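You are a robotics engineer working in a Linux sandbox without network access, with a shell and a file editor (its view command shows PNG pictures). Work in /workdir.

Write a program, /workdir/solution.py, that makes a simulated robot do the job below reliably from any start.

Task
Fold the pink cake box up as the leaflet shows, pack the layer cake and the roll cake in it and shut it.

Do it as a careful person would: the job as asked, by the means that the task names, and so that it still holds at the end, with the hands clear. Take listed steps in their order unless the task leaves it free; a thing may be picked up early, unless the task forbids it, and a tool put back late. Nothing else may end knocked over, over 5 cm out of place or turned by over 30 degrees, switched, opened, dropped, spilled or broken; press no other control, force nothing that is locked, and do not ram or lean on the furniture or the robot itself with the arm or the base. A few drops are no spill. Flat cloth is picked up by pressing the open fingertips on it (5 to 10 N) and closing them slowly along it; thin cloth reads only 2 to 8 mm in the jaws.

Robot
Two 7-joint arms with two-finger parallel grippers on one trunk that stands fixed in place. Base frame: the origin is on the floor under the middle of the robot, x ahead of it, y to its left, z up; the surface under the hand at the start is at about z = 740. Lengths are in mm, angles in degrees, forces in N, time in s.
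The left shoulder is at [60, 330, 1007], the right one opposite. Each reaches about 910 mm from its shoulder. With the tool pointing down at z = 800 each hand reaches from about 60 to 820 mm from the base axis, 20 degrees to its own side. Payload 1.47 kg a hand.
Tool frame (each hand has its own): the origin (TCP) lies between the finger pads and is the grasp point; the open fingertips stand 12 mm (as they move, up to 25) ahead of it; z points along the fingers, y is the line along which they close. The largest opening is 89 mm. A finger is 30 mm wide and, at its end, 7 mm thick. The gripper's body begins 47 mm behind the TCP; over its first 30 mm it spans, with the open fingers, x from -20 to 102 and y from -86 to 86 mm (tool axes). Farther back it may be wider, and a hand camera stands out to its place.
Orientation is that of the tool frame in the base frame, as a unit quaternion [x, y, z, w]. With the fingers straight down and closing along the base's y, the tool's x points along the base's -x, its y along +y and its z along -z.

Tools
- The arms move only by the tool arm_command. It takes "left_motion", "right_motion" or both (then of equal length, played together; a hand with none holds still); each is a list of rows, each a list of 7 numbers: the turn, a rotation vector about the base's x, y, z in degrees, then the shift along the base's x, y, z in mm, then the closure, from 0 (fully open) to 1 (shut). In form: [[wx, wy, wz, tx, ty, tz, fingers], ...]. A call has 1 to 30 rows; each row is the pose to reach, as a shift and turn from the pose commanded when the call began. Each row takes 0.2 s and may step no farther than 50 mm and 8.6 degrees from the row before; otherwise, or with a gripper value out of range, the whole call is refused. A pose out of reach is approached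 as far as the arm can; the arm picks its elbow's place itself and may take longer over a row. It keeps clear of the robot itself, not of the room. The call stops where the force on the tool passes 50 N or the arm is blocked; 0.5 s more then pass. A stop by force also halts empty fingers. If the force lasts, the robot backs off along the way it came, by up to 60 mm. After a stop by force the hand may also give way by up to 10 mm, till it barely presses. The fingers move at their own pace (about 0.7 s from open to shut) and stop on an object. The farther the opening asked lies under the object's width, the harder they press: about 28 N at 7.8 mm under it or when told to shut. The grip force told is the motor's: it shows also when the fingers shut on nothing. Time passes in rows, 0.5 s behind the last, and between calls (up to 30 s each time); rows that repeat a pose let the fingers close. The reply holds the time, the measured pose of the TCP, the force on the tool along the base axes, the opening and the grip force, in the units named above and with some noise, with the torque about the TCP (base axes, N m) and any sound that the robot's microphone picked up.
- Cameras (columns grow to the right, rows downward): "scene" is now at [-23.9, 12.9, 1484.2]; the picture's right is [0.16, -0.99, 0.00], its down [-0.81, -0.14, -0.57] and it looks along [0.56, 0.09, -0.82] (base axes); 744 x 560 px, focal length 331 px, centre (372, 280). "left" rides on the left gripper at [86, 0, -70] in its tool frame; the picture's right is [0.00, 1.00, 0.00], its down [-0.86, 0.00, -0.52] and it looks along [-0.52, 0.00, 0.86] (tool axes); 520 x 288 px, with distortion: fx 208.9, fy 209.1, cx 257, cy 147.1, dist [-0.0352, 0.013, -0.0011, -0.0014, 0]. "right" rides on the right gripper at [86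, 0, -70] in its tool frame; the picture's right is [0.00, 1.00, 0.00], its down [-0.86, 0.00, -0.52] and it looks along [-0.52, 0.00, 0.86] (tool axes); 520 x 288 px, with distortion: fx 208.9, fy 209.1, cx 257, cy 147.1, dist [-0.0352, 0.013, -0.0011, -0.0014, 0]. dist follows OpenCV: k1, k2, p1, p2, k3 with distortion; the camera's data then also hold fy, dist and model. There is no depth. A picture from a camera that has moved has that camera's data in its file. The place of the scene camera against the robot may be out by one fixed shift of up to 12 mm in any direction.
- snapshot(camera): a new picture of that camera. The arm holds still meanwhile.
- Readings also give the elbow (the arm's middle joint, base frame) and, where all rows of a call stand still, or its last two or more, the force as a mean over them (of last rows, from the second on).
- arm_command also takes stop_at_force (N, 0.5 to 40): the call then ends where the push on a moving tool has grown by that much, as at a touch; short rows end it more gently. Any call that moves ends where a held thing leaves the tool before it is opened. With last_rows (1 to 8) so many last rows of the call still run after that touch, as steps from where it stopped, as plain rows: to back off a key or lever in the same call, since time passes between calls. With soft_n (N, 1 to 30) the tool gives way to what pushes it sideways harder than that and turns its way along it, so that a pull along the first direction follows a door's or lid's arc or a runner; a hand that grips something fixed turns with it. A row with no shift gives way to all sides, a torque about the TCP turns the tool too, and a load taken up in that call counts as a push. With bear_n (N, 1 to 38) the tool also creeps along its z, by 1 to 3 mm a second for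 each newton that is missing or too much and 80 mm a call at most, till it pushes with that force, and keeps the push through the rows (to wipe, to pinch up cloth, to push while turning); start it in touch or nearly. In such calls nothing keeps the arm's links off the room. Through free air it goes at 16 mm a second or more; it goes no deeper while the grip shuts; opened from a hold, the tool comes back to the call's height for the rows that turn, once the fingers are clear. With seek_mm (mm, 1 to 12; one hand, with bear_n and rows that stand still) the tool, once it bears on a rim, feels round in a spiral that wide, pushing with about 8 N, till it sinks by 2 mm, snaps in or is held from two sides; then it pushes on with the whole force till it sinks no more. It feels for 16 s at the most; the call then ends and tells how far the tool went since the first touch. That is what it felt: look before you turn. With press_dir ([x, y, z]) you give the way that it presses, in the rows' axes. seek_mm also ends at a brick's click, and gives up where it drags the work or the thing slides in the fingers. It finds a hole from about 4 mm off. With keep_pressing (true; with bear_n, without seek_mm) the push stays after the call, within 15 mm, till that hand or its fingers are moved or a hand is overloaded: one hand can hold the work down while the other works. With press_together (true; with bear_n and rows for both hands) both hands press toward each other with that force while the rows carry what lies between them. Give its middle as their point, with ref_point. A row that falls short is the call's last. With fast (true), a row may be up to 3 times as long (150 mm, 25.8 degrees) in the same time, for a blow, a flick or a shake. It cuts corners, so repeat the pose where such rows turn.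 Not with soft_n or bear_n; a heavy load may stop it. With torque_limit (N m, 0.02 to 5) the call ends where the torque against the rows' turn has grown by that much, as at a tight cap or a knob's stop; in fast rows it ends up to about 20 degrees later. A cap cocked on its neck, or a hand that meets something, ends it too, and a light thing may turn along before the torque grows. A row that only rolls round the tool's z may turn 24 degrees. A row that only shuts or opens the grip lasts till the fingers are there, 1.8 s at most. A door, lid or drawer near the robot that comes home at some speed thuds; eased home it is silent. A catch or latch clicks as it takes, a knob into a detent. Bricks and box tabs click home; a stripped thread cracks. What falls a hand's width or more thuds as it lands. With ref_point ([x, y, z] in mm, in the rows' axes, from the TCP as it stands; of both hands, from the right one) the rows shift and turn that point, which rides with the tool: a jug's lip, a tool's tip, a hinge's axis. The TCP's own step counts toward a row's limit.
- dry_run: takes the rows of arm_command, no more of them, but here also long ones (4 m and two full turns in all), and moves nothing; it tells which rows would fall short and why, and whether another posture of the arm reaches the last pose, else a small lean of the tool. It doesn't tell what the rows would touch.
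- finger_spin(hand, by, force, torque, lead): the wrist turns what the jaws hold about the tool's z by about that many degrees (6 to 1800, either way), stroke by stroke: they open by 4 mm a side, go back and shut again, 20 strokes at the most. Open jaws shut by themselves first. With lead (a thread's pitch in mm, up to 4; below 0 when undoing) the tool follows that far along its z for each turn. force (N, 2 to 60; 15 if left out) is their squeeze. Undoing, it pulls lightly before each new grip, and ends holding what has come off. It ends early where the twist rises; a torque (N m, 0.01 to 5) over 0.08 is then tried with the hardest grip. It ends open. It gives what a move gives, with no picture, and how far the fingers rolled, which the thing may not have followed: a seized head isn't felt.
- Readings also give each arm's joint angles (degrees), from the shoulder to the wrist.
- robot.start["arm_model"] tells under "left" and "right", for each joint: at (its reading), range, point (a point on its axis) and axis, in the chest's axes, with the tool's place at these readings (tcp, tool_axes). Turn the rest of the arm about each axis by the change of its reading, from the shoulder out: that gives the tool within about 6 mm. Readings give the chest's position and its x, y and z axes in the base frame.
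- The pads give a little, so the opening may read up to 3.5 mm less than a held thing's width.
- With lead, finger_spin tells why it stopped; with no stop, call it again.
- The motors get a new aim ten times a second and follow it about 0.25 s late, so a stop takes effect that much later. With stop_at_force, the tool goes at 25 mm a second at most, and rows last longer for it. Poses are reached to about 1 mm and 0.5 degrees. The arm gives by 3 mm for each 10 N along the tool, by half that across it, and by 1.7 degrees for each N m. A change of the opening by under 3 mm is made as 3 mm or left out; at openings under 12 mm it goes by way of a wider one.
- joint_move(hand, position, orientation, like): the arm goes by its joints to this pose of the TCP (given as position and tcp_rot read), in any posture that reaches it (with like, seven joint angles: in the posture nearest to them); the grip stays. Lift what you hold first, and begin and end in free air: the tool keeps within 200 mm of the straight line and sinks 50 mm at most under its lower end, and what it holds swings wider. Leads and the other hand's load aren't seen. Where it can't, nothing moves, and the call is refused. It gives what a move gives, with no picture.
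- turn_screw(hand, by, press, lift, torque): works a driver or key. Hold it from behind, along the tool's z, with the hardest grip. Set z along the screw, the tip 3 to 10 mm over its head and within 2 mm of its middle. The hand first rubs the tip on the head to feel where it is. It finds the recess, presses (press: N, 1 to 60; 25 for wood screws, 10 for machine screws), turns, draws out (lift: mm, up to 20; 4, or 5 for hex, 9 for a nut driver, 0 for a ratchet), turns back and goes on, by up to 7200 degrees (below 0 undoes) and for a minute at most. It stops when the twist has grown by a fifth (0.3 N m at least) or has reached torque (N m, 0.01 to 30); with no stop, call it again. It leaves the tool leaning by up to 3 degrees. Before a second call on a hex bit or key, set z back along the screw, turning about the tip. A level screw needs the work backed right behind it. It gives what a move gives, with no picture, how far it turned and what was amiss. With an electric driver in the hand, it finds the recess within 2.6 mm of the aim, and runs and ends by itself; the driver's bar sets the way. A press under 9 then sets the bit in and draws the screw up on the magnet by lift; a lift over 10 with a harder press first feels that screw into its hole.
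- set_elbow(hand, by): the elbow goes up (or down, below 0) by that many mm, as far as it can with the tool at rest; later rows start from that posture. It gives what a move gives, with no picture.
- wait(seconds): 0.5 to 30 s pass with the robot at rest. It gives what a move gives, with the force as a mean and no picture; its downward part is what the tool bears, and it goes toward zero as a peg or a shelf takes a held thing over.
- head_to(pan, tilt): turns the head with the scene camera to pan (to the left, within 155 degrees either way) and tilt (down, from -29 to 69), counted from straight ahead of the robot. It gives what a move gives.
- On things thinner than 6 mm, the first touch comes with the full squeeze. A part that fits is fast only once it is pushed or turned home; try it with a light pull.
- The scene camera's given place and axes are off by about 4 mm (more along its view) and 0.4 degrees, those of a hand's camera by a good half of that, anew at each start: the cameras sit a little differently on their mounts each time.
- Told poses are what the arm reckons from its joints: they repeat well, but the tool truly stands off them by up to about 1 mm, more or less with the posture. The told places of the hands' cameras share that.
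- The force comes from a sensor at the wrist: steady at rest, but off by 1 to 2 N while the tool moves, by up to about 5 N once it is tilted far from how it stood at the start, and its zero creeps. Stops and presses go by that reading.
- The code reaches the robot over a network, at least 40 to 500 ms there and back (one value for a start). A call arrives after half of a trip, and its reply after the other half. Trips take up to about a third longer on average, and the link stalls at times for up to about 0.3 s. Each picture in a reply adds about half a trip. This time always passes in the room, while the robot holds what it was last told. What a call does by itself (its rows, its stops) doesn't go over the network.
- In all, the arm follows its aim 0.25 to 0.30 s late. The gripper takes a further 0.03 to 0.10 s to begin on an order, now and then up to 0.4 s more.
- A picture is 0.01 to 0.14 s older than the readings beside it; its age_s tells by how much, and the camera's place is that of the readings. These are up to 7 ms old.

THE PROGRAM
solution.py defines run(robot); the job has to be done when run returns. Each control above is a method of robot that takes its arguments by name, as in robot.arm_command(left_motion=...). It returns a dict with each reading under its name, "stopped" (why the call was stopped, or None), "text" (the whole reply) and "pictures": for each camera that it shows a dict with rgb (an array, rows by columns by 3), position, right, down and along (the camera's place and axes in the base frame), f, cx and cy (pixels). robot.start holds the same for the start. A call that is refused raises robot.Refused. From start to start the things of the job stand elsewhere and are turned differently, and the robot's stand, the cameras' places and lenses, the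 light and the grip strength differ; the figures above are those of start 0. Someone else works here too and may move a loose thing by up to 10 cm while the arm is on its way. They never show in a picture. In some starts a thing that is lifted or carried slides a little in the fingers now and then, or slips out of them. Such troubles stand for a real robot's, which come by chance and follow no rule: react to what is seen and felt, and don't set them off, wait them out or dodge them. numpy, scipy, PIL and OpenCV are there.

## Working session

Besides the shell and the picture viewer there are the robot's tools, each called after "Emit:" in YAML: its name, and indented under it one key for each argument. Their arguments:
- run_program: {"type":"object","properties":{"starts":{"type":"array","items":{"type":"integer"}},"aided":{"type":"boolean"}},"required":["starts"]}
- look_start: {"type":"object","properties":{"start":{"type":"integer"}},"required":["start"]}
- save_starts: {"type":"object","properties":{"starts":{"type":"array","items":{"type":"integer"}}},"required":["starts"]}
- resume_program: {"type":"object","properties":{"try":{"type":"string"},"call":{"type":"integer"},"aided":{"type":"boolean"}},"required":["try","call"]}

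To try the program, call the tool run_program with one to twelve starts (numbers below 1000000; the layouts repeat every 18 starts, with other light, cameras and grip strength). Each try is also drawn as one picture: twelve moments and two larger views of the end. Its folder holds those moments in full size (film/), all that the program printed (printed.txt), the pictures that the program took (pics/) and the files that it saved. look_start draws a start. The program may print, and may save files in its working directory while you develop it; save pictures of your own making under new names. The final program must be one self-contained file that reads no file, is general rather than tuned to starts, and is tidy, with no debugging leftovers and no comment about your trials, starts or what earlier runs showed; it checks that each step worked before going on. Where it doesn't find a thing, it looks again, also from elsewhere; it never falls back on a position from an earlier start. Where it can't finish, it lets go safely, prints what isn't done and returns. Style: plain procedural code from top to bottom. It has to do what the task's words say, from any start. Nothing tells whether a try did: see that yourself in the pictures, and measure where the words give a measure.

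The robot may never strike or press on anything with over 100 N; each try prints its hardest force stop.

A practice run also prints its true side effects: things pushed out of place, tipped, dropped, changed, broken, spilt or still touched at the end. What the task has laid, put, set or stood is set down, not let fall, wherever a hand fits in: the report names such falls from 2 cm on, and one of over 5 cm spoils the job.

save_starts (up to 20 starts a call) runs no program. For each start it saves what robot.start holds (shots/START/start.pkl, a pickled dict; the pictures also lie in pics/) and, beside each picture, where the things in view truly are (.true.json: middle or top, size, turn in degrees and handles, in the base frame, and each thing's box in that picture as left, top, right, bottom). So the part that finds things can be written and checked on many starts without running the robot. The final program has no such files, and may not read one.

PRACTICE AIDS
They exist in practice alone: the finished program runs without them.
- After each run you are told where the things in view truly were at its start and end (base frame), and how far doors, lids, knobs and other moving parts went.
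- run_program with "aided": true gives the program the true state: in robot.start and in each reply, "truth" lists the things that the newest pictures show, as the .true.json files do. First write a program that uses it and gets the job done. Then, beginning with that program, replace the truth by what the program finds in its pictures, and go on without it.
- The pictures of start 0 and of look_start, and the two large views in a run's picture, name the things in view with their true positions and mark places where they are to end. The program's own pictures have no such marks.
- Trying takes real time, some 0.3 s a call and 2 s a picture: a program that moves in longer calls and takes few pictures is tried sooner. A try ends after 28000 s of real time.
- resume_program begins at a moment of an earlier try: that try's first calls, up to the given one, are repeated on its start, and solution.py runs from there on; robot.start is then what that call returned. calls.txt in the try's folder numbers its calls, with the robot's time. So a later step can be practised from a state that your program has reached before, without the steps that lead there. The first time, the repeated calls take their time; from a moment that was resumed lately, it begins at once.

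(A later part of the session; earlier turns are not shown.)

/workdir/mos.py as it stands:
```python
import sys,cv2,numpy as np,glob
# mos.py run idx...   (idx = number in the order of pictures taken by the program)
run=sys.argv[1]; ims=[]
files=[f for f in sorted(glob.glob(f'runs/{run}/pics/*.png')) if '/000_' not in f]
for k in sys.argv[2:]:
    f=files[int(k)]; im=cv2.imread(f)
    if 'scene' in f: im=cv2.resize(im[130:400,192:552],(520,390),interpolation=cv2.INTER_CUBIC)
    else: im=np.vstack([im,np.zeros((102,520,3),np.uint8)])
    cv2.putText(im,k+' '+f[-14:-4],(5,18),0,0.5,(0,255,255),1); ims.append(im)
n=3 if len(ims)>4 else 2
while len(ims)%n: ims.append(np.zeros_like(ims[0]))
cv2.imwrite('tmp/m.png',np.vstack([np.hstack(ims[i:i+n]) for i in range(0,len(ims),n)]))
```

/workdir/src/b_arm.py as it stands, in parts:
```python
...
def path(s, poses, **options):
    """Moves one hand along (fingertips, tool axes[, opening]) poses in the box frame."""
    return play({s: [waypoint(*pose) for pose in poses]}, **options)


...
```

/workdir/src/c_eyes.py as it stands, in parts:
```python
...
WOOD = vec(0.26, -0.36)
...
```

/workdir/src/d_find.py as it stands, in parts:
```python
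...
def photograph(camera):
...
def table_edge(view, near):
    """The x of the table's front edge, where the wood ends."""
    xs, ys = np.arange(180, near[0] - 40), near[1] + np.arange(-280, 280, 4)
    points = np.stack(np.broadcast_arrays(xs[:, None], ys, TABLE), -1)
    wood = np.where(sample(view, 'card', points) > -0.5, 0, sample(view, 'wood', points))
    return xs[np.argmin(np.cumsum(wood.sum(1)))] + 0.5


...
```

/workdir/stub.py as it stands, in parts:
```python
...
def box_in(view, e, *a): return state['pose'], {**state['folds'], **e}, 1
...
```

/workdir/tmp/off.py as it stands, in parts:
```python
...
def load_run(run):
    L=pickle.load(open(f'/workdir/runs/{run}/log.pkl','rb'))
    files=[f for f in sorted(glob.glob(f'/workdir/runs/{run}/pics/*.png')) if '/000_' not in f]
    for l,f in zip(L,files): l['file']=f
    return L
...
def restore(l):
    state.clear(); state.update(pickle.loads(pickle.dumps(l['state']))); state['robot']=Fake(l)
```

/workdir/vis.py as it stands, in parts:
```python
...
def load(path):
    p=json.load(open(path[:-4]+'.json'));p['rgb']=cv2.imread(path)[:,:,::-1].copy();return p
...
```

```bash
cd /workdir && python3 - <<'E'
import pickle,numpy as np
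np.set_printoptions(precision=1,suppress=True,linewidth=200)
for r in ('064_start4','064_start13','064_start2'):
    L=pickle.load(open(f'runs/{r}/log.pkl','rb'))
    print(r)
    n=0
    for i,l in enumerate(L):
        if l['task'].startswith('pack') or 'wing' in l['task']:
            t=l['true']
            print(i,l['time'],l['task'],l['camera'],t.get('pose'),{k:round(v) for k,v in t['folds'].items() if k in('back','lid','tuck','left wing','right wing','front')},t.get('layer cake'),t.get('roll cake'))
            n+=1
            if n>9:break
E
grep -n "def grip_points" -A22 stub.py; cat lib2.py | head -120
```

```text
064_start4
21 546.3 fold the left wing scene [488.  -2.  -1.] {'right wing': 0, 'left wing': 96} [ 671.  388.  752. -150.] [ 711. -298.  752. -155.]
22 582.3 fold the right wing scene [488.  -4.  -2.] {'right wing': 98, 'left wing': 96} [ 671.  388.  752. -150.] [ 711. -298.  752. -155.]
23 588.3 pack the layer cake scene [488.  -4.  -2.] {'right wing': 98, 'left wing': 96} [ 671.  388.  752. -150.] [ 711. -298.  752. -155.]
24 592.5 pack the layer cake left [488.  -4.  -2.] {'left wing': 96, 'lid': -1, 'tuck': 46, 'back': 89, 'right wing': 98} [ 671.  388.  752. -150.] [ 711. -298.  752. -155.]
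25 594.9 pack the layer cake left [488.  -4.  -2.] {'left wing': 96, 'lid': -1, 'back': 89, 'tuck': 46, 'right wing': 98} [ 671.  388.  752. -150.] [ 711. -298.  752. -155.]
26 601.1 pack the layer cake left [488.  -4.  -2.] {'left wing': 96, 'lid': -1, 'back': 89, 'tuck': 46, 'right wing': 98} [ 671.  389.  818. -150.] [ 711. -298.  752. -155.]
27 610.7 pack the layer cake left [496. -86. -14.] {'left wing': 99, 'front': 90, 'lid': -1, 'tuck': 46, 'back': 89, 'right wing': 98} [471.  -2. 818.  87.] [ 711. -298.  752. -155.]
28 626.0 pack the layer cake scene [494. -68. -24.] {'right wing': 98, 'tuck': 43, 'lid': -1} [476. -39. 742.  77.] [ 711. -298.  752. -155.]
29 626.0 pack the layer cake scene [494. -68. -24.] {'right wing': 98, 'tuck': 43, 'lid': -1} [476. -39. 742.  77.] [ 711. -298.  752. -155.]
30 626.0 pack the roll cake scene [494. -68. -24.] {'right wing': 98, 'tuck': 43, 'lid': -1} [476. -39. 742.  77.] [ 711. -298.  752. -155.]
064_start13
23 522.2 fold the left wing scene [448.  -5.  -1.] {'right wing': 0, 'left wing': 94} [ 680.  242.  752. -165.] [ 645. -316.  752.   14.]
24 554.6 fold the right wing scene [447.  -6.  -2.] {'right wing': 100, 'left wing': 94} [ 680.  242.  752. -165.] [ 645. -316.  752.   14.]
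26 573.5 pack the layer cake scene [447.  -6.  -2.] {'right wing': 100, 'left wing': 94} [ 680.  242.  752. -165.] [ 637. -280.  752.   14.]
27 577.3 pack the layer cake left [447.  -6.  -2.] {'left wing': 94, 'lid': -1, 'tuck': 47, 'back': 89, 'right wing': 100, 'front': 90} [ 680.  242.  752. -165.] [ 637. -280.  752.   14.]
28 579.0 pack the layer cake left [447.  -6.  -2.] {'left wing': 94, 'lid': -1, 'back': 89, 'tuck': 47, 'right wing': 100, 'front': 90} [ 680.  242.  752. -165.] [ 637. -280.  752.   14.]
29 584.1 pack the layer cake left [447.  -6.  -2.] {'left wing': 94, 'lid': -1, 'back': 89, 'tuck': 47, 'right wing': 100, 'front': 90} [ 680.  243.  817. -165.] [ 637. -280.  752.   14.]
30 592.3 pack the layer cake left [455. -87. -12.] {'left wing': 97, 'front': 90, 'lid': -1, 'tuck': 47, 'back': 89, 'right wing': 100} [430.   5. 817.  88.] [ 637. -280.  752.   14.]
31 609.9 pack the layer cake scene [435. -38. -41.] {'right wing': 100, 'tuck': 46, 'lid': 0} [445.   0. 739.  83.] [ 637. -280.  752.   14.]
32 609.9 pack the layer cake scene [435. -38. -41.] {'right wing': 100, 'tuck': 46, 'lid': 0} [445.   0. 739.  83.] [ 637. -280.  752.   14.]
33 609.9 pack the roll cake scene [435. -38. -41.] {'right wing': 100, 'tuck': 46, 'lid': 0} [445.   0. 739.  83.] [ 637. -280.  752.   14.]
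064_start2
23 547.9 fold the left wing scene [444.   2.   1.] {'right wing': 0, 'tuck': 47} [548. 409. 752.  34.] [ 608. -270.  752. -143.]
24 580.3 fold the right wing scene [442.   2.   1.] {'tuck': 47} [548. 409. 752.  34.] [ 608. -270.  752. -143.]
26 601.5 pack the layer cake scene [442.   2.   1.] {} [602. 329. 752.  34.] [ 608. -270.  752. -143.]
27 605.2 pack the layer cake left [442.   2.   1.] {'left wing': 98, 'lid': -1, 'tuck': 47, 'back': 89, 'front': 90} [602. 329. 752.  34.] [ 608. -270.  752. -143.]
28 607.3 pack the layer cake left [442.   2.   1.] {'lid': -1, 'back': 89, 'tuck': 47, 'front': 90} [602. 329. 752.  34.] [ 608. -270.  752. -143.]
29 613.1 pack the layer cake left [442.   2.   1.] {'lid': -1, 'back': 89, 'tuck': 47, 'front': 90} [603. 328. 817.  34.] [ 608. -270.  752. -143.]
30 621.8 pack the layer cake left [442.   2.   1.] {'lid': 0, 'front': 90, 'left wing': 98, 'right wing': 100, 'tuck': 45, 'back': 89} [422.   6. 817. -88.] [ 608. -270.  752. -143.]
31 637.5 pack the layer cake scene [442.   2.   1.] {'right wing': 100, 'left wing': 98} [472.   5. 742. -87.] [ 608. -270.  752. -143.]
32 637.5 pack the layer cake scene [442.   2.   1.] {'left wing': 98, 'right wing': 100} [472.   5. 742. -87.] [ 608. -270.  752. -143.]
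33 642.4 pack the roll cake scene [442.   2.   1.] {'left wing': 98, 'right wing': 100} [472.   5. 742. -87.] [ 608. -270.  752. -143.]
90:def grip_points(w):
91-    w = round(w)
92-    if w in _G: return _G[w]
93-    o=w/2; up=24.3-tip_ahead(w); G={}
94-    f=np.vstack([boxpts(-15.5,15.5,o,o+7,0,12,7),boxpts(-15.5,15.5,o,o+13.5,12,38,7)]); G['finger']=np.vstack([f,f*[1,-1,1]])
95-    k=np.vstack([boxpts(-18,18,max(0,o*(62-d)/24),np.interp(d,[38,48,62],[13.5,20,50])*(1-o/44.5)+o/44.5*np.interp(d,[38,50],[62,86]),d,d,9) for d in np.arange(38,72-up,6)]); G['knuckle']=np.vstack([k,k*[1,-1,1]])
96-    G['body']=np.vstack([boxpts(-25,30,-51,51,72-up,100-up,14),boxpts(-37,37,-51,51,100-up,150,14),boxpts(-45,45,-45,45,150,300,25),boxpts(-20,20,-51-o*.8,51+o*.8,60-up,85-up,12)])
97-    G['cam']=boxpts(74,106,-14,14,90-up,125-up,12); G['block']=boxpts(-60,-28,-16,16,105-up,148-up,14)
98-    _G[w] = np.vstack(list(G.values()))*[1,1,-1] + (0, 0, tip_ahead(w)); return _G[w]
99-if '-c' in sys.argv:
100-    worst = {}
101-    for k, (task, h, p, Rm, w, pose, folds, like) in enumerate(TRACE):
102-        if 'pack' in task or 'board' in task: continue
103-        X = grip_points(w) @ Rm.T + p
104-        X = X[X[:, 2] < 820]
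105-        if not len(X): continue
106-        for name, b in state['boards'].items():
107-            L = (X - (*b[:2], 740)) @ turn(b[3])
108-            for what, half, top in (('cake', (70, 21), 47), ('board', (90, 50), 12)):
109-                d = np.linalg.norm(np.maximum(np.c_[np.abs(L[:, :2]) - half, L[:, 2] - top], 0), axis=1).min()
110-                if d < worst.get((task, name, what), (18,))[0]: worst[task, name, what] = (round(d), k, h, p.round())
111-    for k, v in worst.items(): print('  ', k, *v)
def jaw(w): return 1 - w / 89
def pack(s, c, yaw, u, top):
    h = HAND[s]; yaw = s * ((s * yaw + 135) % 180 - 135); R = down(yaw)
    at = lambda z, w: (A(c[0], c[1], z + tipoff(jaw(w))), R, jaw(w))
    play({h: [at(860, 60), at(top - 15, 60)]}, hold=1)
    play({h: [at(top - 15, 44), at(top - 15, 34.5)]}, hold=4); r = S['r']; print('grip', r[h + '_gripper_width'], r[h + '_gripper_force'])
    play({h: [at(top - 15 + 65, 34.5)]}, mm=25)
    k = top - 752 + 2 - 15
    pose = lambda u, v, up, w=34.5: (A(u, v, k + up), down(-s * 90), jaw(w))
    path(h, [pose(-50, s * 150, 75), pose(-40, 0, 75), pose(u - 6, 0, 66)], mm=30, hold=1); st('over', h); snap(h)
    path(h, [pose(u - 3, 0, 45), pose(u, 0, 15), pose(u, 0, 0.5)], mm=15, hold=2); st('down', h); snap(h); print(S['r'][h + '_gripper_force'])
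    path(h, [pose(u, 0, 0.5, 45)], hold=3)
    path(h, [pose(u, 0, 25, 45)], mm=15); snap(h); T = truth(); print({k: (S['B'].T @ (A(*v['centre']) - S['c']), v['yaw'], v['tilt']) for k, v in T.items() if k in ('layer cake', 'roll cake')})
def push_back(s, u0, u1):
    h = HAND[s]
    path(h, [((u0 - 36, 0, 55), down(-s * 90), 1)], hold=3)
    path(h, [((u0 - 36, 0, 25), down(-s * 90), 1), ((u0 - 28, 0, 25), down(-s * 90), 1), ((u1 - 28, 0, 22), lean(-s * 90, -12), 1)], mm=10, hold=2); st('pushed', h)
    path(h, [((u1 - 36, 0, 25), lean(-s * 90, -12), 1), ((-25, 0, 75), down(-s * 90), 1)]); snap(h)
    T = truth(); print({k: (S['B'].T @ (A(*v['centre']) - S['c']), v['yaw'], v['tilt']) for k, v in T.items() if k in ('layer cake', 'roll cake')})
def lid_pose(phi, r, back=90):
    F = frames({'back': back, 'lid': phi}); n = F['lid'][0][:, 2]; R = down(0)
    return (place(F, 'lid', A(121.5 + r, 0)) - n + 15.5 * R[:, 0] * (phi < 80), R, 1)
def nose(s, Q):
    """closed fingers from the front; Q = lower edge of the tip"""
    R = down(0, 55)
    return (A(*Q) + 15.5 * R[:, 0], R, 1)
def nose_tuck(s, phi, t, r):
    F = frames({'back': 90, 'lid': phi, 'tuck': t}); n = F['tuck'][0][:, 2]; R = down(0, 55)
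    return (place(F, 'tuck', A(245.7 + r, 0)) - n * (1 + support(R, n, (15.5, 7))), R, 1)
def shut(s):
    a, b = HAND[-s], HAND[s]; K = ('T', 'lid', 'B', 'F', 'LL', 'RL')
    stop = (A(-75.5, 0, 30), down(0, 55), 1)
    p = P(A(-130, s * 60, 110), stop[1]); jmove(b, p[0], p[1])
    path(b, [((-100, 0, 35), stop[1], 1), stop])
    path(a, [((40, -s * 170, 260), down(0), 1), ((120, 0, 260), down(0), 1), lid_pose(-14, 108)])
    path(a, [lid_pose(t, np.interp(t, [20, 60], [108, 70])) for t in range(-10, 41, 5)]); st('lid', a); an('40', *K)
    path(a, [lid_pose(t, np.interp(t, [20, 60], [108, 70])) for t in (45, 50, 55, 60, 62)]); st('lid', a); st('stop', b); an('62', *K)
    path(b, [((-130, 0, 60), stop[1], 1), ((-135, 0, 135), stop[1], 1), nose_tuck(s, 62, 25, 42)])
    path(b, [nose_tuck(s, 62, t, np.interp(t, [60, 110], [42, 36])) for t in range(30, 111, 5)]); st('tuck', b); st('lid', a); an('tuck', *K)
    play({a: [P(*lid_pose(t, 70)) for t in (65, 68, 71, 74)], b: [P(*nose_tuck(s, t, 108, r)) for t, r in ((65, 32), (68, 26), (71, 20), (74, 14))]}, mm=5); st('tuck', b); st('lid', a); an('in', *K)
    path(b, [((-110, 0, 90), stop[1], 1), ((-130, s * 100, 110), stop[1], 1)]); an('away', *K, cam=b)
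    for t in (80, 86, 90, 92):
        r = path(a, [(place(frames({'back': 90, 'lid': t}), 'lid', A(121.5 + 70, 0)) + A(15.5 * (t < 90), 0, 1), down(0), 1)], mm=5, hold=1); st('lid', a); sounds(r); an(t, *K, cam=b)
    wait(20); st('held', a)
    rise(a, 60); an('free', *K); wait(20); an('later', *K)
```

```bash
cd /workdir && python3 - <<'E'
import cv2,numpy as np
a=cv2.imread('runs/064_start4/pics/233_left.png'); b=cv2.imread('runs/064_start4/pics/219_scene.png')
b=cv2.resize(b[130:400,192:552],(1040,780),interpolation=cv2.INTER_CUBIC); a=cv2.resize(a,(1040,576))
cv2.imwrite('tmp/m.png',np.vstack([a,b]))
E
```

```text
(no output)
```

View /workdir/tmp/m.png

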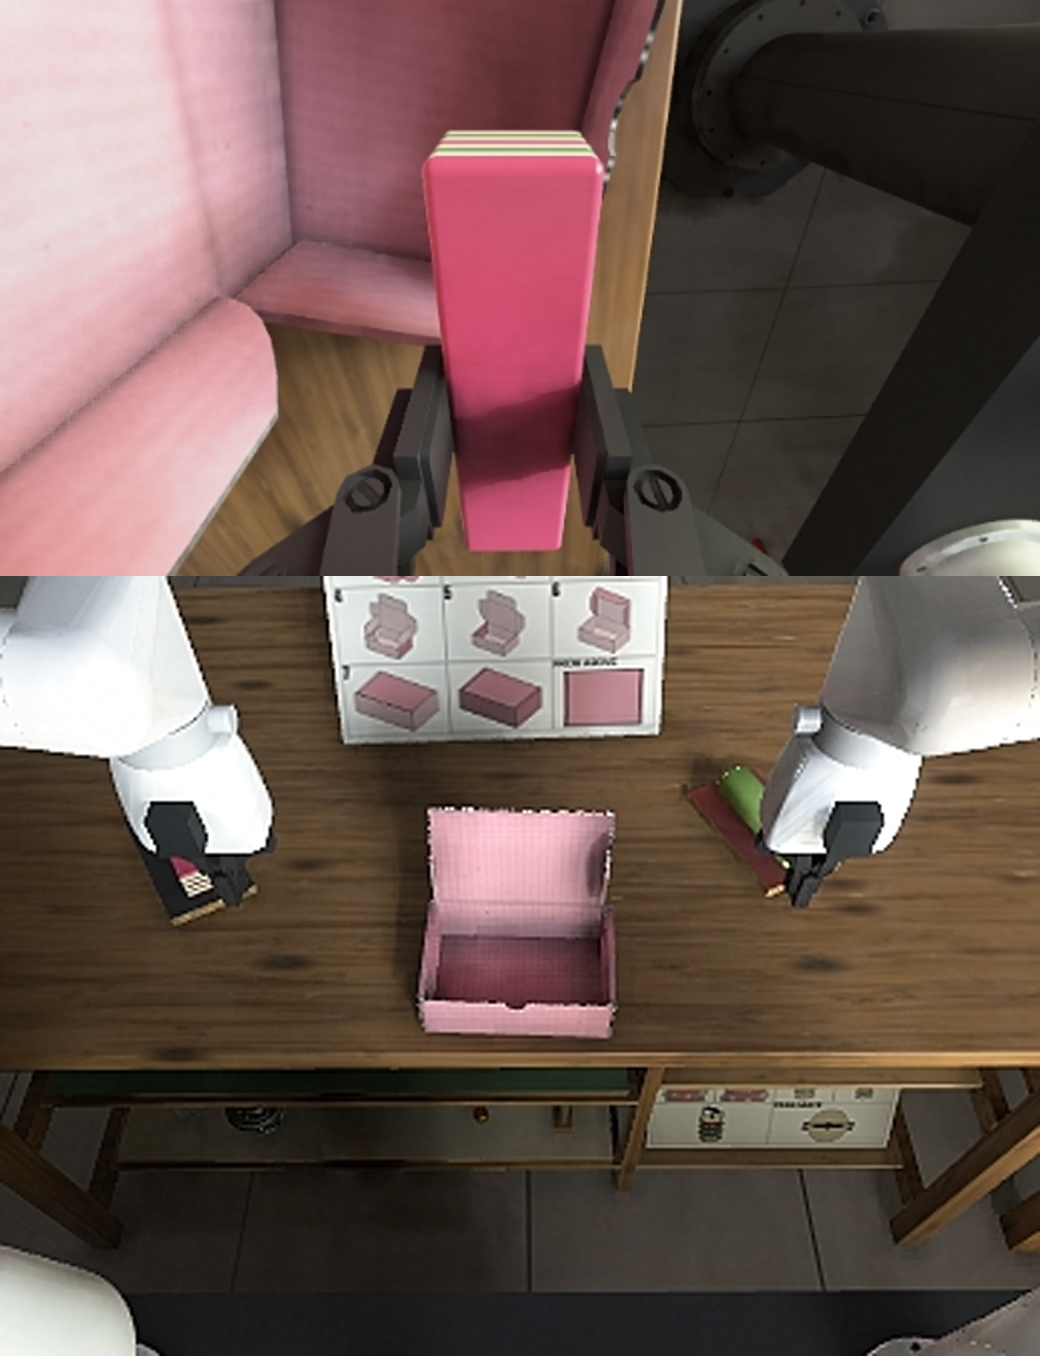

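```bash
cd /workdir && for r in 2 4 13; do echo == $r; grep -v -E "rolled|eased|pressed" runs/064_start$r/printed.txt | sed -n '/move the box back/,$p' | cut -c1-150 | head -26; done; sed -n 1,89p stub.py
```

```text
== 2
 484 move the box back [450.   0.   0.] err [-3.2  1.9  0.6] back=nan/89
 515 fold the tuck flap [446.   1.   0.] err [-1.6  1.2  1.1] tuck=nan/49 back=nan/87 lid=nan/3
 547 fold the left wing [444.   2.   1.] err [-1.2  1.   0.2] LW=nan/94 back=nan/84 lid=nan/5
 580 fold the right win [442.   2.   1.] err [-0.8  1.8  0.8] RW=nan/101 back=nan/83 lid=nan/6
 595 push the board bac [442.   2.   1.] err [-1.1  1.8  0.9] 
      scene layer [602. 329. 752.  34.] err [-5.5 -3.   0.   1.2]
      left layer [602. 329. 752.  34.] err [ 2.8  1.2  5.1 -0.1]
      left layer [602. 329. 752.  34.] err [3.  1.2 4.7 0.1]
      left layer [603. 328. 817.  34.] err [ 1.8  0.7 -0.8  2.2]
      left layer [422.   6. 817. -88.] err [ 0.2 -1.3 -1.2 -0.2]
 637 pack the layer cak [442.   2.   1.] err [-0.4  1.6  0.7] 
      scene layer [472.   5. 742. -87.] err [1.8 1.2 0.  0.8]
      scene roll  [ 608. -270.  752. -143.] err [4.  2.  0.  0.5]
      right roll  [ 608. -270.  752. -143.] err [ 0.2  2.5 -2.3 -0.2]
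      right roll  [ 608. -270.  752. -143.] err [-0.4  2.2 -1.  -0.2]
      right roll  [ 607. -267.  816. -143.] err [-1.2  3.   0.5 -2.5]
      right roll  [409.   2. 816. -89.] err None
Trouble while trying to pack the roll cake: the roll cake is not in the fingers
Not done: could not pack the roll cake (the box is not to be seen); the steps after it are left undone.
== 4
 479 move the box back [490.  -1.   0.] err [ 0.7  1.  -0.4] back=nan/89
 511 fold the tuck flap [492.  -2.  -1.] err [-2.6  0.5  0.1] tuck=nan/49 back=nan/88 lid=nan/4
 546 fold the left wing [488.  -2.  -1.] err [-0.9  0.9 -1.4] LW=96/92 back=nan/84 lid=nan/4
 582 fold the right win [488.  -4.  -2.] err [-0.3  0.6 -0.8] RW=98/96 back=nan/83 lid=nan/6
      scene layer [ 671.  388.  752. -150.] err [-1.8 -4.8  0.   0.6]
      left layer [ 671.  388.  752. -150.] err [-0.9  0.9  2.3  0.4]
      left layer [ 671.  388.  752. -150.] err [-1.   0.5  0.   0.4]
      left layer [ 671.  389.  818. -150.] err [-1.2 -0.8 -1.7 -0.7]
      left layer [471.  -2. 818.  87.] err [ 0.4  0.1 -1.7  1.7]
   [stop] pack the layer cake stopped in row 9 (left hand): the force on the tool passed its limit at 54 N (the readings are from after the 
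Trouble while trying to pack the layer cake: stopped in row 9 (left hand): the force on the tool passed its limit at 54 N (the readings are from after
 626 pack the layer cak [494. -68. -24.] err [0.4 0.3 0.5] 
      scene layer [476. -39. 742.  77.] err [ 20.9  -9.7   0.  -18. ]
      scene roll  [ 711. -298.  752. -155.] err [-1.5  2.2  0.  -2.7]
      right roll  [ 711. -298.  752. -155.] err [-1.   0.2  2.1  0.1]
      right roll  [ 711. -298.  752. -155.] err [-2.  -0.8  2.8 -0.1]
      right roll  [ 711. -298.  818. -155.] err [-3.5 -1.1 -1.6 -1.4]
   [stop] pack the roll cake stopped in row 15 (right hand): the held thing left the tool; the commanded pose is now the measured one
Trouble while trying to pack the roll cake: stopped in row 15 (right hand): the held thing left the tool; the commanded pose is now the measured one
 656 pack the roll cake [494. -68. -24.] err [0.4 0.3 0.5] 
      scene roll  [ 513. -307.  740. -114.] err None
      scene roll  [ 513. -307.  740. -114.] err [-10.2   9.   12.   -0.9]
      right roll  [ 513. -307.  740. -114.] err [-1.9 -1.8  1.2 -0.5]
      right roll  [ 513. -307.  740. -114.] err [-1.9 -1.2  3.1 -0.7]
      right roll  [ 512. -306.  805. -114.] err [-4.4 -2.3  3.4 -1.3]
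   [stop] pack the roll cake stopped in row 15 (right hand): the held thing left the tool; the commanded pose is now the measured one
== 13
 460 move the box back [450.  -5.   0.] err [-0.6  3.7 -0.4] back=nan/91
 491 fold the tuck flap [450.  -4.   0.] err [-1.5  3.4 -0.8] tuck=nan/49 back=nan/87 lid=nan/4
 522 fold the left wing [448.  -5.  -1.] err [-1.2  3.1 -0.8] LW=94/90 back=nan/84 lid=nan/5
 554 fold the right win [447.  -6.  -2.] err [-0.9  3.6 -0.4] RW=100/98 back=nan/84 lid=nan/6
 569 push the board bac [447.  -6.  -2.] err [-0.5  3.8 -0.4] 
      scene layer [ 680.  242.  752. -165.] err [ 0.9  2.2  0.  -1.1]
      left layer [ 680.  242.  752. -165.] err [ 4.4  2.1  2.8 -0.3]
      left layer [ 680.  242.  752. -165.] err [ 4.8  1.6  2.  -0.1]
      left layer [ 680.  243.  817. -165.] err [ 4.5  0.  -0.1  2.9]
      left layer [430.   5. 817.  88.] err [-0.2 -5.7 -0.1  2.6]
   [stop] pack the layer cake stopped in row 9 (left hand): the held thing left the tool; the commanded pose is now the measured one
Trouble while trying to pack the layer cake: a hand fell short of its pose
The left hand could not move away freely: a hand fell short of its pose
 609 pack the layer cak [435. -38. -41.] err [-1.6  4.9 -0.9] 
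      scene layer [445.   0. 739.  83.] err [ 13.9   2.9   3.  -17.6]
      scene roll  [ 637. -280.  752.   14.] err [-1.2  1.8  0.  -1.1]
      right roll  [ 637. -280.  752.   14.] err [ 1.1  3.1  3.8 -0.6]
      right roll  [ 637. -280.  752.   14.] err [ 1.1  2.8  5.5 -0.4]
      right roll  [ 637. -279.  818.   14.] err [-0.9  1.7 -1.4 -0.8]
      right roll  [409. -12. 801.  48.] err [-1.6  5.  15.2 -2. ]
 637 pack the roll cake [ 407. -198.   -5.] err [2.4 3.4 0.1] 
      scene roll  [ 403. -284.  835.   -1.] err None
      scene roll  [ 300. -440.  901.   -1.] err [  75.5 -138.5 -149.   -23. ]
      right roll  [ 334. -537.  -12.  150.] err None
Trouble while trying to pack the roll cake: the hand camera does not show the roll cake
 652 pack the roll cake [ 409. -224.  -11.] err [ 2.9  2.4 -0.1] 
"""offline smoke test: kinematic robot, perception stubbed"""
import sys, json, pickle
exec(open('/workdir/solution.py').read().split('# ---- practice')[0])
np.set_printoptions(precision=1, suppress=True, linewidth=200)
n = int(sys.argv[1]) if len(sys.argv) > 1 else 7
st0 = pickle.load(open(f'/workdir/shots/{n}/start.pkl', 'rb'))
T = {x['name']: x for m in (n + 18, n) for x in json.load(open(f'/workdir/shots/{m}/pics/000_scene.true.json'))['things']}
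TRACE = []
class Robot:
    class Refused(Exception): pass
    start = st0; t = 0
    def __init__(s): s.p = {h: [vec(*st0[h + '_position']), Rotation.from_quat(st0[h + '_tcp_rot']).as_matrix(), 89] for h in HAND.values()}
    def reply(s, stopped=None):
        r = dict(stopped=stopped, time_s=s.t)
        for h, (p, R, w) in s.p.items(): r.update({h + '_position': p.tolist(), h + '_tcp_rot': Rotation.from_matrix(R).as_quat().tolist(), h + '_gripper_width': 6.4, h + '_gripper_force': 3, h + '_force': [0, 0, 0]})
        return r
    def arm_command(s, **a):
        json.dumps(a); N = 0
        for h in HAND.values():
            rows = a.get(h + '_motion')
            if rows is None: continue
            N = len(rows); assert 1 <= N <= 30
            p0, R0, _ = s.p[h]; last = s.p[h]
            for r in rows:
                cur = [p0 + r[3:6], Rotation.from_rotvec(np.radians(r[:3])).as_matrix() @ R0, 89 * (1 - r[6])]
                assert 0 <= r[6] <= 1, r; assert np.linalg.norm(cur[0] - last[0]) <= 50; assert np.degrees(np.linalg.norm(rotation_between(last[1], cur[1]))) <= 8.6
                last = cur; TRACE.append((state['task'], h, *cur, state['pose'].copy(), dict(state['folds']), False))
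            s.p[h] = last
        s.t += N * 0.2 + 0.8
        return s.reply('as much as was asked' if 'stop_at_force' in a else None)
    def joint_move(s, hand, position, orientation, like):
        json.dumps([position, orientation, like]); s.p[hand][:2] = vec(*position), Rotation.from_quat(orientation).as_matrix(); s.t += 3
        TRACE.append((state['task'], hand, *s.p[hand], state['pose'].copy(), dict(state['folds']), like)); return s.reply()
    def wait(s, seconds): s.t += seconds; return s.reply()
    def __getattr__(s, k): return lambda **a: s.reply()
    def snapshot(s, camera): return dict(pictures={camera: st0['pictures'][camera]})
b = T['pink cake box']; POSE = vec(*b['centre'][:2], b['yaw'] + 90)
def look(expected=(), **k):
    if 'edge' not in state: state['pose'] = POSE
    state['folds'].update(expected)
_drag = drag
def drag():
    _drag(); state['pose'] = state['pose'] + (np.clip(max(overhang(50), overhang(-50)) - 24, -65, 40), 0, 0)
def survey():
    state['edge'] = (301, 399, 253, 350, 407, 293, 353, 351, 279, 248, 287, 250, 284, 287, 347, 259, 353, 353)[n]
    s = 1 if state['pose'][1] > 40 else -1; above = (*state['pose'][:2], 0)
    for way in (1, -1): play({s: [waypoint((30, 0, 240), down(), 0, above), waypoint((30, way * 15, 240), down(90 * way, 6), 0, above)]}, hold=2)
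    park(s)
def find_cake(name):
    stand_aside(); return vec(*T[name]['centre'][:2], 752, T[name]['yaw']) + sum(np.r_[d * k, 0] for _, nm, d, k in state['pushes'] if nm == name and 'pack' not in state['task'])
def cake_in(view, name, guess, *a): return guess.copy()
def holds(*a): pass
def say(*a): pass
_riw = roll_inner_wall
def roll_inner_wall(s): _riw(s); return True
def box_in(view, e, *a): return state['pose'], {**state['folds'], **e}, 1
if '-y0' in sys.argv:
    _rp = roomy_pose
    def roomy_pose(xs, liked, *a, **k): return _rp(xs, liked, *a, **k) * (1, len(xs) == 1, 1)
_attempt = attempt
def attempt(what, *a, **k):
    _attempt(what, *a, **k)
    if 'move the box' in what or 'lift' in what or 'raise the front' in what: print(state['pose'][:2].round(), end=' ')
    if '-v' in sys.argv: print(int(R.t), what, state['pose'])
R = Robot(); run(R); print(R.t, state['pushes'])

if '-r' in sys.argv:
    Q = {}; worst = {}
    for k, (task, h, p, Rm, w, pose, folds, like) in enumerate(TRACE):
        sd = 1 if h == 'left' else -1
        if like: Q[h] = vec(*like)
        q = Q[h]
        for it in range(12):
            tcp, ax, pts, axes = forward(sd, q)
            e = np.r_[(p - tcp) / 300, rotation_between(ax, Rm)]
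            if it and np.linalg.norm(e) < 1e-3: break
            J = np.vstack([np.cross(axes, tcp - pts).T / 300, axes.T])
            inv = J.T @ np.linalg.inv(J @ J.T + 1e-4 * np.eye(6))
            relax = -np.radians(q) * vec(0, 0, 0.1, 0, 0.02, 0, 0.3 * (abs(q[6]) > 160)) * (it == 0)
            st = inv @ (e - J @ relax) + relax
            q = np.clip(q + np.degrees(st / max(1, np.abs(st).max() / 0.3)), *JOINT_RANGE)
        Q[h] = q; m = np.minimum(q - JOINT_RANGE[0], JOINT_RANGE[1] - q); m[3] = min(m[3], q[3] - 22)
        sc = m.min() - 300 * np.linalg.norm(e)
        if sc < worst.get((task, h), (5,))[0]: worst[task, h] = (sc, k, q.round(), p.round(), round(300 * np.linalg.norm(e)))
    for k, v in worst.items(): print('  ', k, 'margin %.0f' % v[0], *v[1:])
def boxpts(x0,x1,y0,y1,d0,d1,st=4):
    g=[np.linspace(a,b,max(2,int(abs(b-a)/st)+1)) for a,b in((x0,x1),(y0,y1),(d0,d1))]
    return np.stack(np.meshgrid(*g),-1).reshape(-1,3)
_G = {}
```

```bash
cd /workdir && ls runs/064_start2/pics | grep png | tail -16 | tr '\n' ' '; python3 mos.py 064_start2 29 30 34 35 36 37
```

```text
233_scene.png 238_scene.png 241_scene.png 243_left.png 245_left.png 249_left.png 252_left.png 261_scene.png 262_scene.png 265_scene.png 267_right.png 269_right.png 273_right.png 275_right.png 283_scene.png 284_scene.png 
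```

View /workdir/tmp/m.png

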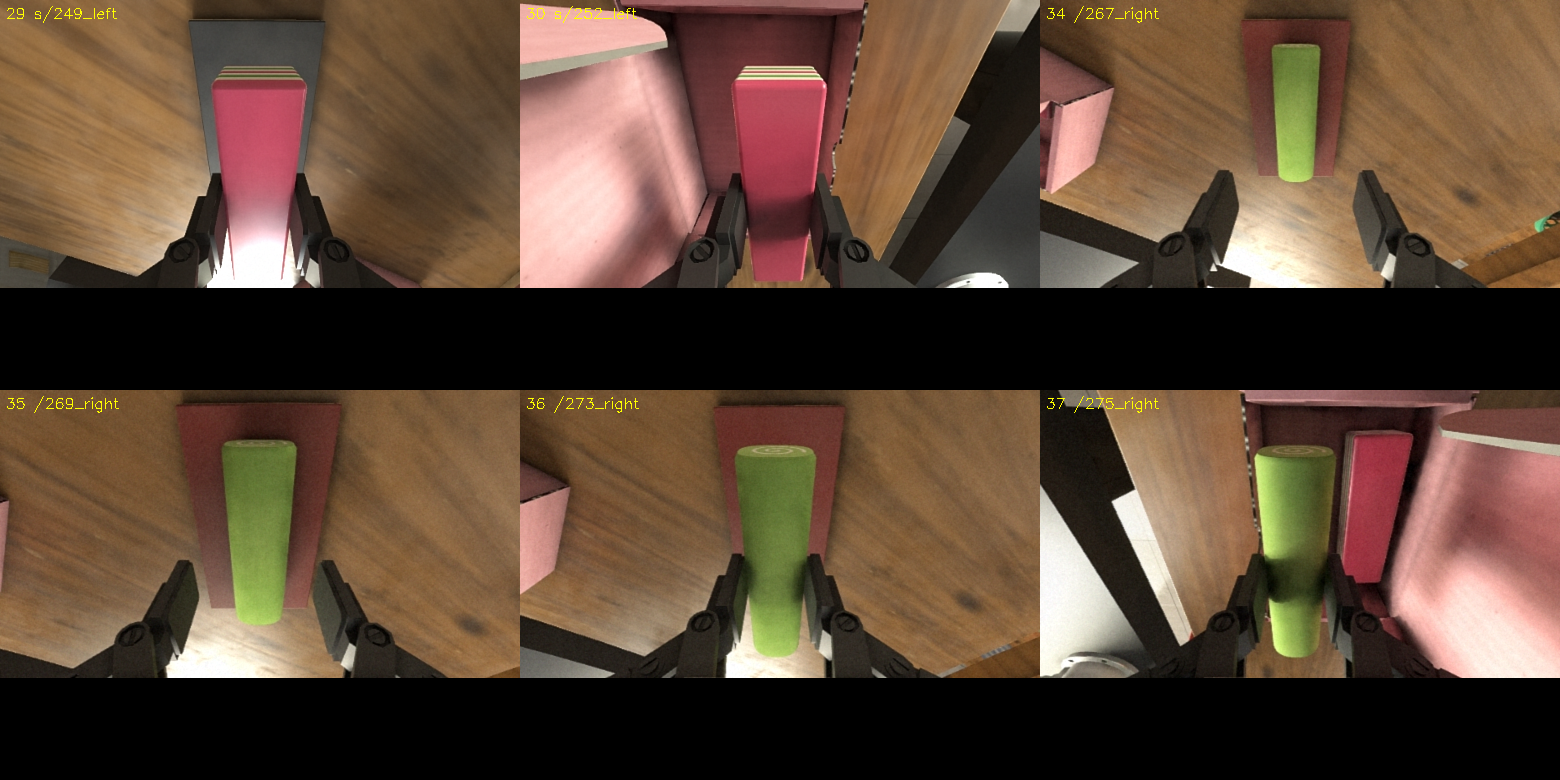

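```bash
cd /workdir && cat tmp/off.py; cat tmp/t1.py; cat > tmp/t6.py <<'E'
import sys; sys.path.insert(0,'tmp')
exec(open('tmp/off.py').read())
E
tail -12 runs/064_start4/printed.txt | cut -c1-170; cat runs/064_start11/printed.txt | cut -c1-170
```

```text
import pickle,json,glob,sys,time
exec(open('/workdir/solution.py').read().split('# ---- practice')[0])
np.set_printoptions(precision=1, suppress=True, linewidth=200)
def load_run(run):
    L=pickle.load(open(f'/workdir/runs/{run}/log.pkl','rb'))
    files=[f for f in sorted(glob.glob(f'/workdir/runs/{run}/pics/*.png')) if '/000_' not in f]
    for l,f in zip(L,files): l['file']=f
    return L
def picture(l):
    p=json.load(open(l['file'][:-4]+'.json')); p['rgb']=cv2.imread(l['file'])[...,::-1].copy(); return p
class Fake:
    Refused=KeyError
    def __init__(s,l): s.l=l
    def snapshot(s,camera): return dict(pictures={camera:picture(s.l)})
def restore(l):
    state.clear(); state.update(pickle.loads(pickle.dumps(l['state']))); state['robot']=Fake(l)
exec(open('/workdir/tmp/off.py').read())
for run in ('046_start1','046_start7','046_start9','047_start2','047_start7','047_start9'):
    out=[]
    for l in load_run(run):
        if l['camera']!='scene' and l['task'].startswith('meas'):
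            restore(l); v=photograph(l['camera']); t=l['true']['pose']
            p,_,f=box_in(v,{})
            out.append('%s %s %.2f'%(table_edge(v,t),p-t,f))
    print(run,' | '.join(out))
      scene roll  [ 513. -307.  740. -114.] err [-10.2   9.   12.   -0.9]
      right roll  [ 513. -307.  740. -114.] err [-1.9 -1.8  1.2 -0.5]
      right roll  [ 513. -307.  740. -114.] err [-1.9 -1.2  3.1 -0.7]
      right roll  [ 512. -306.  805. -114.] err [-4.4 -2.3  3.4 -1.3]
   [stop] pack the roll cake stopped in row 15 (right hand): the held thing left the tool; the commanded pose is now the measured one
Trouble while trying to pack the roll cake: stopped in row 15 (right hand): the held thing left the tool; the commanded pose is now the measured one
 686 pack the roll cake [494. -69. -24.] err [ 1.9  0.6 -0.9] 
      scene roll  [ 460.  -76.  759. -112.] err [ 32.9  -4.2 -17.  -17.9]
Trouble while trying to shut the lid: a hand fell short of its pose
The right hand could not move away freely: a hand fell short of its pose
 732 shut the lid [480. -73. -26.] err [ 0.3  1.4 -0.7] lid=78/90 tuck=nan/90 back=nan/88
The box is folded, packed and shut.
   7 find the things [448. -61.  32.] err [-3.2 10.2  0. ] 
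Trouble while trying to measure the blank: the two views of the blank disagree
  33 measure the blank [448. -61.  32.] err [-3.2 10.2  0. ] 
Trouble while trying to measure the blank: the two views of the blank disagree
  57 measure the blank [448. -61.  32.] err [-3.2 10.2 -0.1] 
Trouble while trying to measure the blank: the two views of the blank disagree
  81 measure the blank [448. -61.  32.] err [-3.2 10.2 -0.1] 
Not done: could not measure the blank (it did not work in 3 tries); the steps after it are left undone.
```

```bash
cd /workdir && cat > tmp/t6.py <<'E'
exec(open('/workdir/tmp/off.py').read())
def show(v,l):
    im=cv2.imread(l['file']); m=np.dstack([np.maximum(v['roll cake'],0)*0+np.maximum(v['wood'],0)*255,np.maximum(v['roll cake'],0)*255+np.maximum(v['layer cake'],0)*120,np.maximum(v['card'],0)*255]).clip(0,255).astype(np.uint8)
    return np.hstack([im,m])
ims=[]
L=load_run('064_start11')
for l in L:
    if l['camera']!='scene' and len(ims)<2:
        restore(l); v=photograph(l['camera']); t=l['true']['pose']; p,_,f=box_in(v,{}); print(table_edge(v,t),p-t,f); ims.append(show(v,l))
l=load_run('064_start2')[37]; restore(l); v=photograph(l['camera']); ims.append(show(v,l))
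im=cv2.imread(l['file']).astype(float); lg=np.log(im+4)
for nm,(x,y) in dict(roll=(255,110),roll2=(255,230),wood=(150,80),card=(460,150),wood2=(250,280)).items(): print(nm,im[y,x],(lg[y,x,2]-lg[y,x,1]).round(2)*100,(lg[y,x,0]-lg[y,x,1])*100,v['roll cake'][y,x])
cv2.imwrite('tmp/m.png',np.vstack(ims))
E
python3 tmp/t6.py
```

```text
318.5 [-1.   0.4  0.2] 0.9246714543346621
255.5 [-1.4 -1.4  0.1] 0.928462965974086
roll [ 51. 113.  92.] -20.0 -75.48407495652852 1.0
roll2 [ 72. 153. 128.] -17.0 -72.55124650619766 0.89493966
wood [ 91. 115. 149.] 25.0 -22.524660151098885 -0.32749653
card [ 78.  80. 141.] 55.00000000000001 -2.4097551579060017 -1.0
wood2 [ 61.  94. 125.] 27.0 -41.05802087749355 -1.0
```

View /workdir/tmp/m.png

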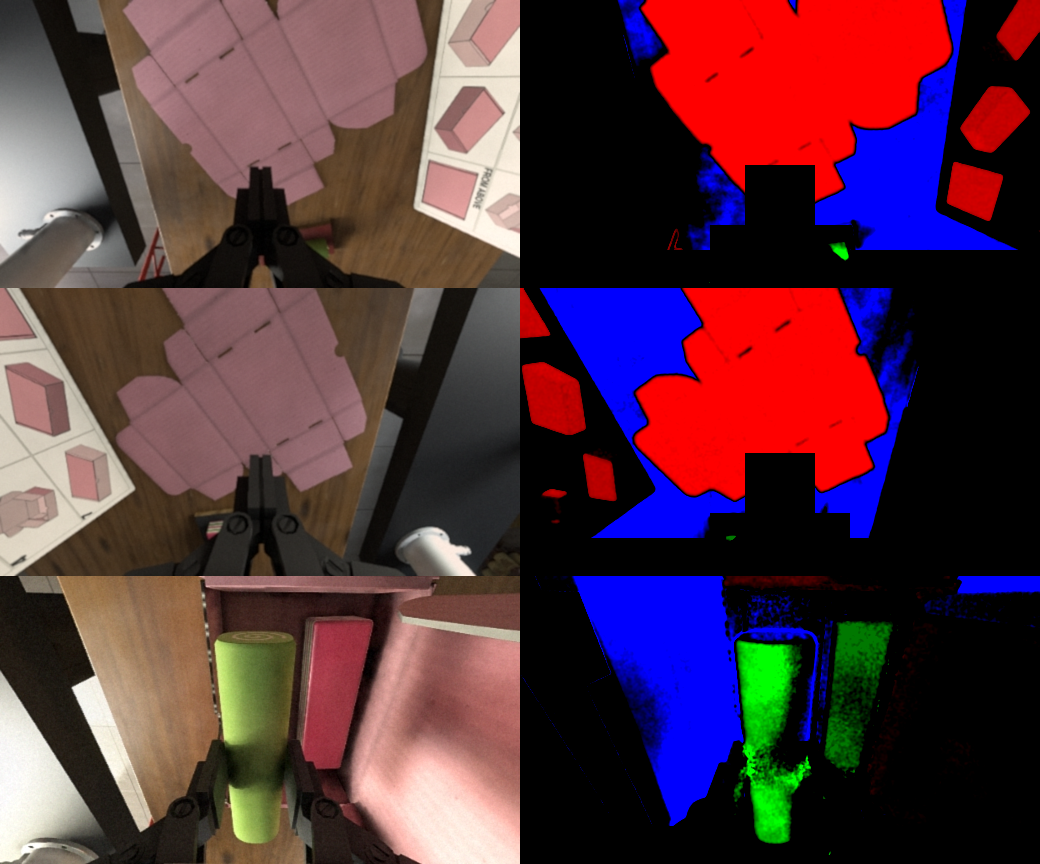

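```bash
cd /workdir && cat > tmp/t7.py <<'E'
exec(open('/workdir/tmp/off.py').read())
def wood_of(rgb):
    light = np.log(cv2.GaussianBlur(rgb.astype(np.float32), (0, 0), 0.8) + 4)
    hues, wood = light[..., ::2] - light[..., 1:2], WOOD
    for _ in range(4):
        alike = hues[::3, ::3][np.linalg.norm(hues[::3, ::3] - wood, axis=2) < 0.17]
        wood = np.median(alike, axis=0) if len(alike) > 400 else wood
    return wood
for run in ('064_start2','064_start4','064_start13','064_start11','047_start7','047_start9','046_start1'):
    for cam in ('scene','left','right'):
        fs=sorted(glob.glob(f'runs/{run}/pics/*_{cam}.png'))
        if cam=='scene': fs=fs[::5]
        print(run[4:],cam[0],' '.join('%d/%d'%tuple(100*wood_of(cv2.imread(f)[...,::-1])) for f in fs))
W={c:np.array([wood_of(cv2.imread(f'shots/{n}/pics/000_{c}.png')[...,::-1]) for n in range(36)]) for c in ('scene','left','right')}
for c in W: print(c,(W[c].mean(0)*100),W[c].std(0)*100,W[c].min(0)*100,W[c].max(0)*100)
E
python3 tmp/t7.py
```

```text
start2 s 28/-42 28/-42 27/-41 28/-41 28/-41 28/-42
start2 l 27/-42 28/-42 28/-42 28/-43 27/-40 27/-39 27/-39 31/-39
start2 r 30/-46 30/-44 29/-41 29/-41 29/-41 22/-27
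start4 s 25/-36 25/-36 26/-36 26/-36 25/-36 25/-36
start4 l 24/-37 25/-38 23/-33 23/-33 24/-33 26/-37
start4 r 30/-41 27/-33 29/-38 28/-36 29/-36 28/-35 28/-36 28/-34 27/-32 28/-33
start13 s 22/-30 22/-29 21/-28 21/-28 22/-29 22/-29 22/-29 22/-29 22/-29
start13 l 20/-28 21/-30 20/-25 20/-24 20/-25 22/-25 20/-26 20/-26 20/-26
start13 r 18/-27 18/-24 19/-27 18/-26 18/-25 18/-26 18/-25 20/-26 20/-28 19/-27 19/-27 19/-27
start11 s 21/-36
start11 l 21/-34
start11 r 29/-40 30/-40 29/-40 29/-40 29/-39 30/-40 29/-40
start7 s 26/-37 27/-37 27/-36 26/-36 26/-36 27/-37
start7 l 25/-35 26/-35 26/-34 26/-35 30/-34
start7 r 29/-40 24/-32 26/-36
start9 s 22/-25 22/-25 22/-26
start9 l 24/-28 22/-22 23/-27
start9 r 23/-29
start1 s 22/-34 22/-34 22/-34 22/-33
start1 l 21/-29 23/-33 23/-33
start1 r 30/-39 27/-32 28/-36 30/-37 27/-32 28/-35
scene [ 25.4 -35. ] [3.1 5.6] [ 16.7 -46. ] [ 31.  -22.3]
left [ 25.4 -34.8] [3.4 5.3] [ 19.9 -46.5] [ 32.7 -22.3]
right [ 26.2 -35.5] [3.7 5.6] [ 18.5 -46.1] [ 35.1 -21.2]
```

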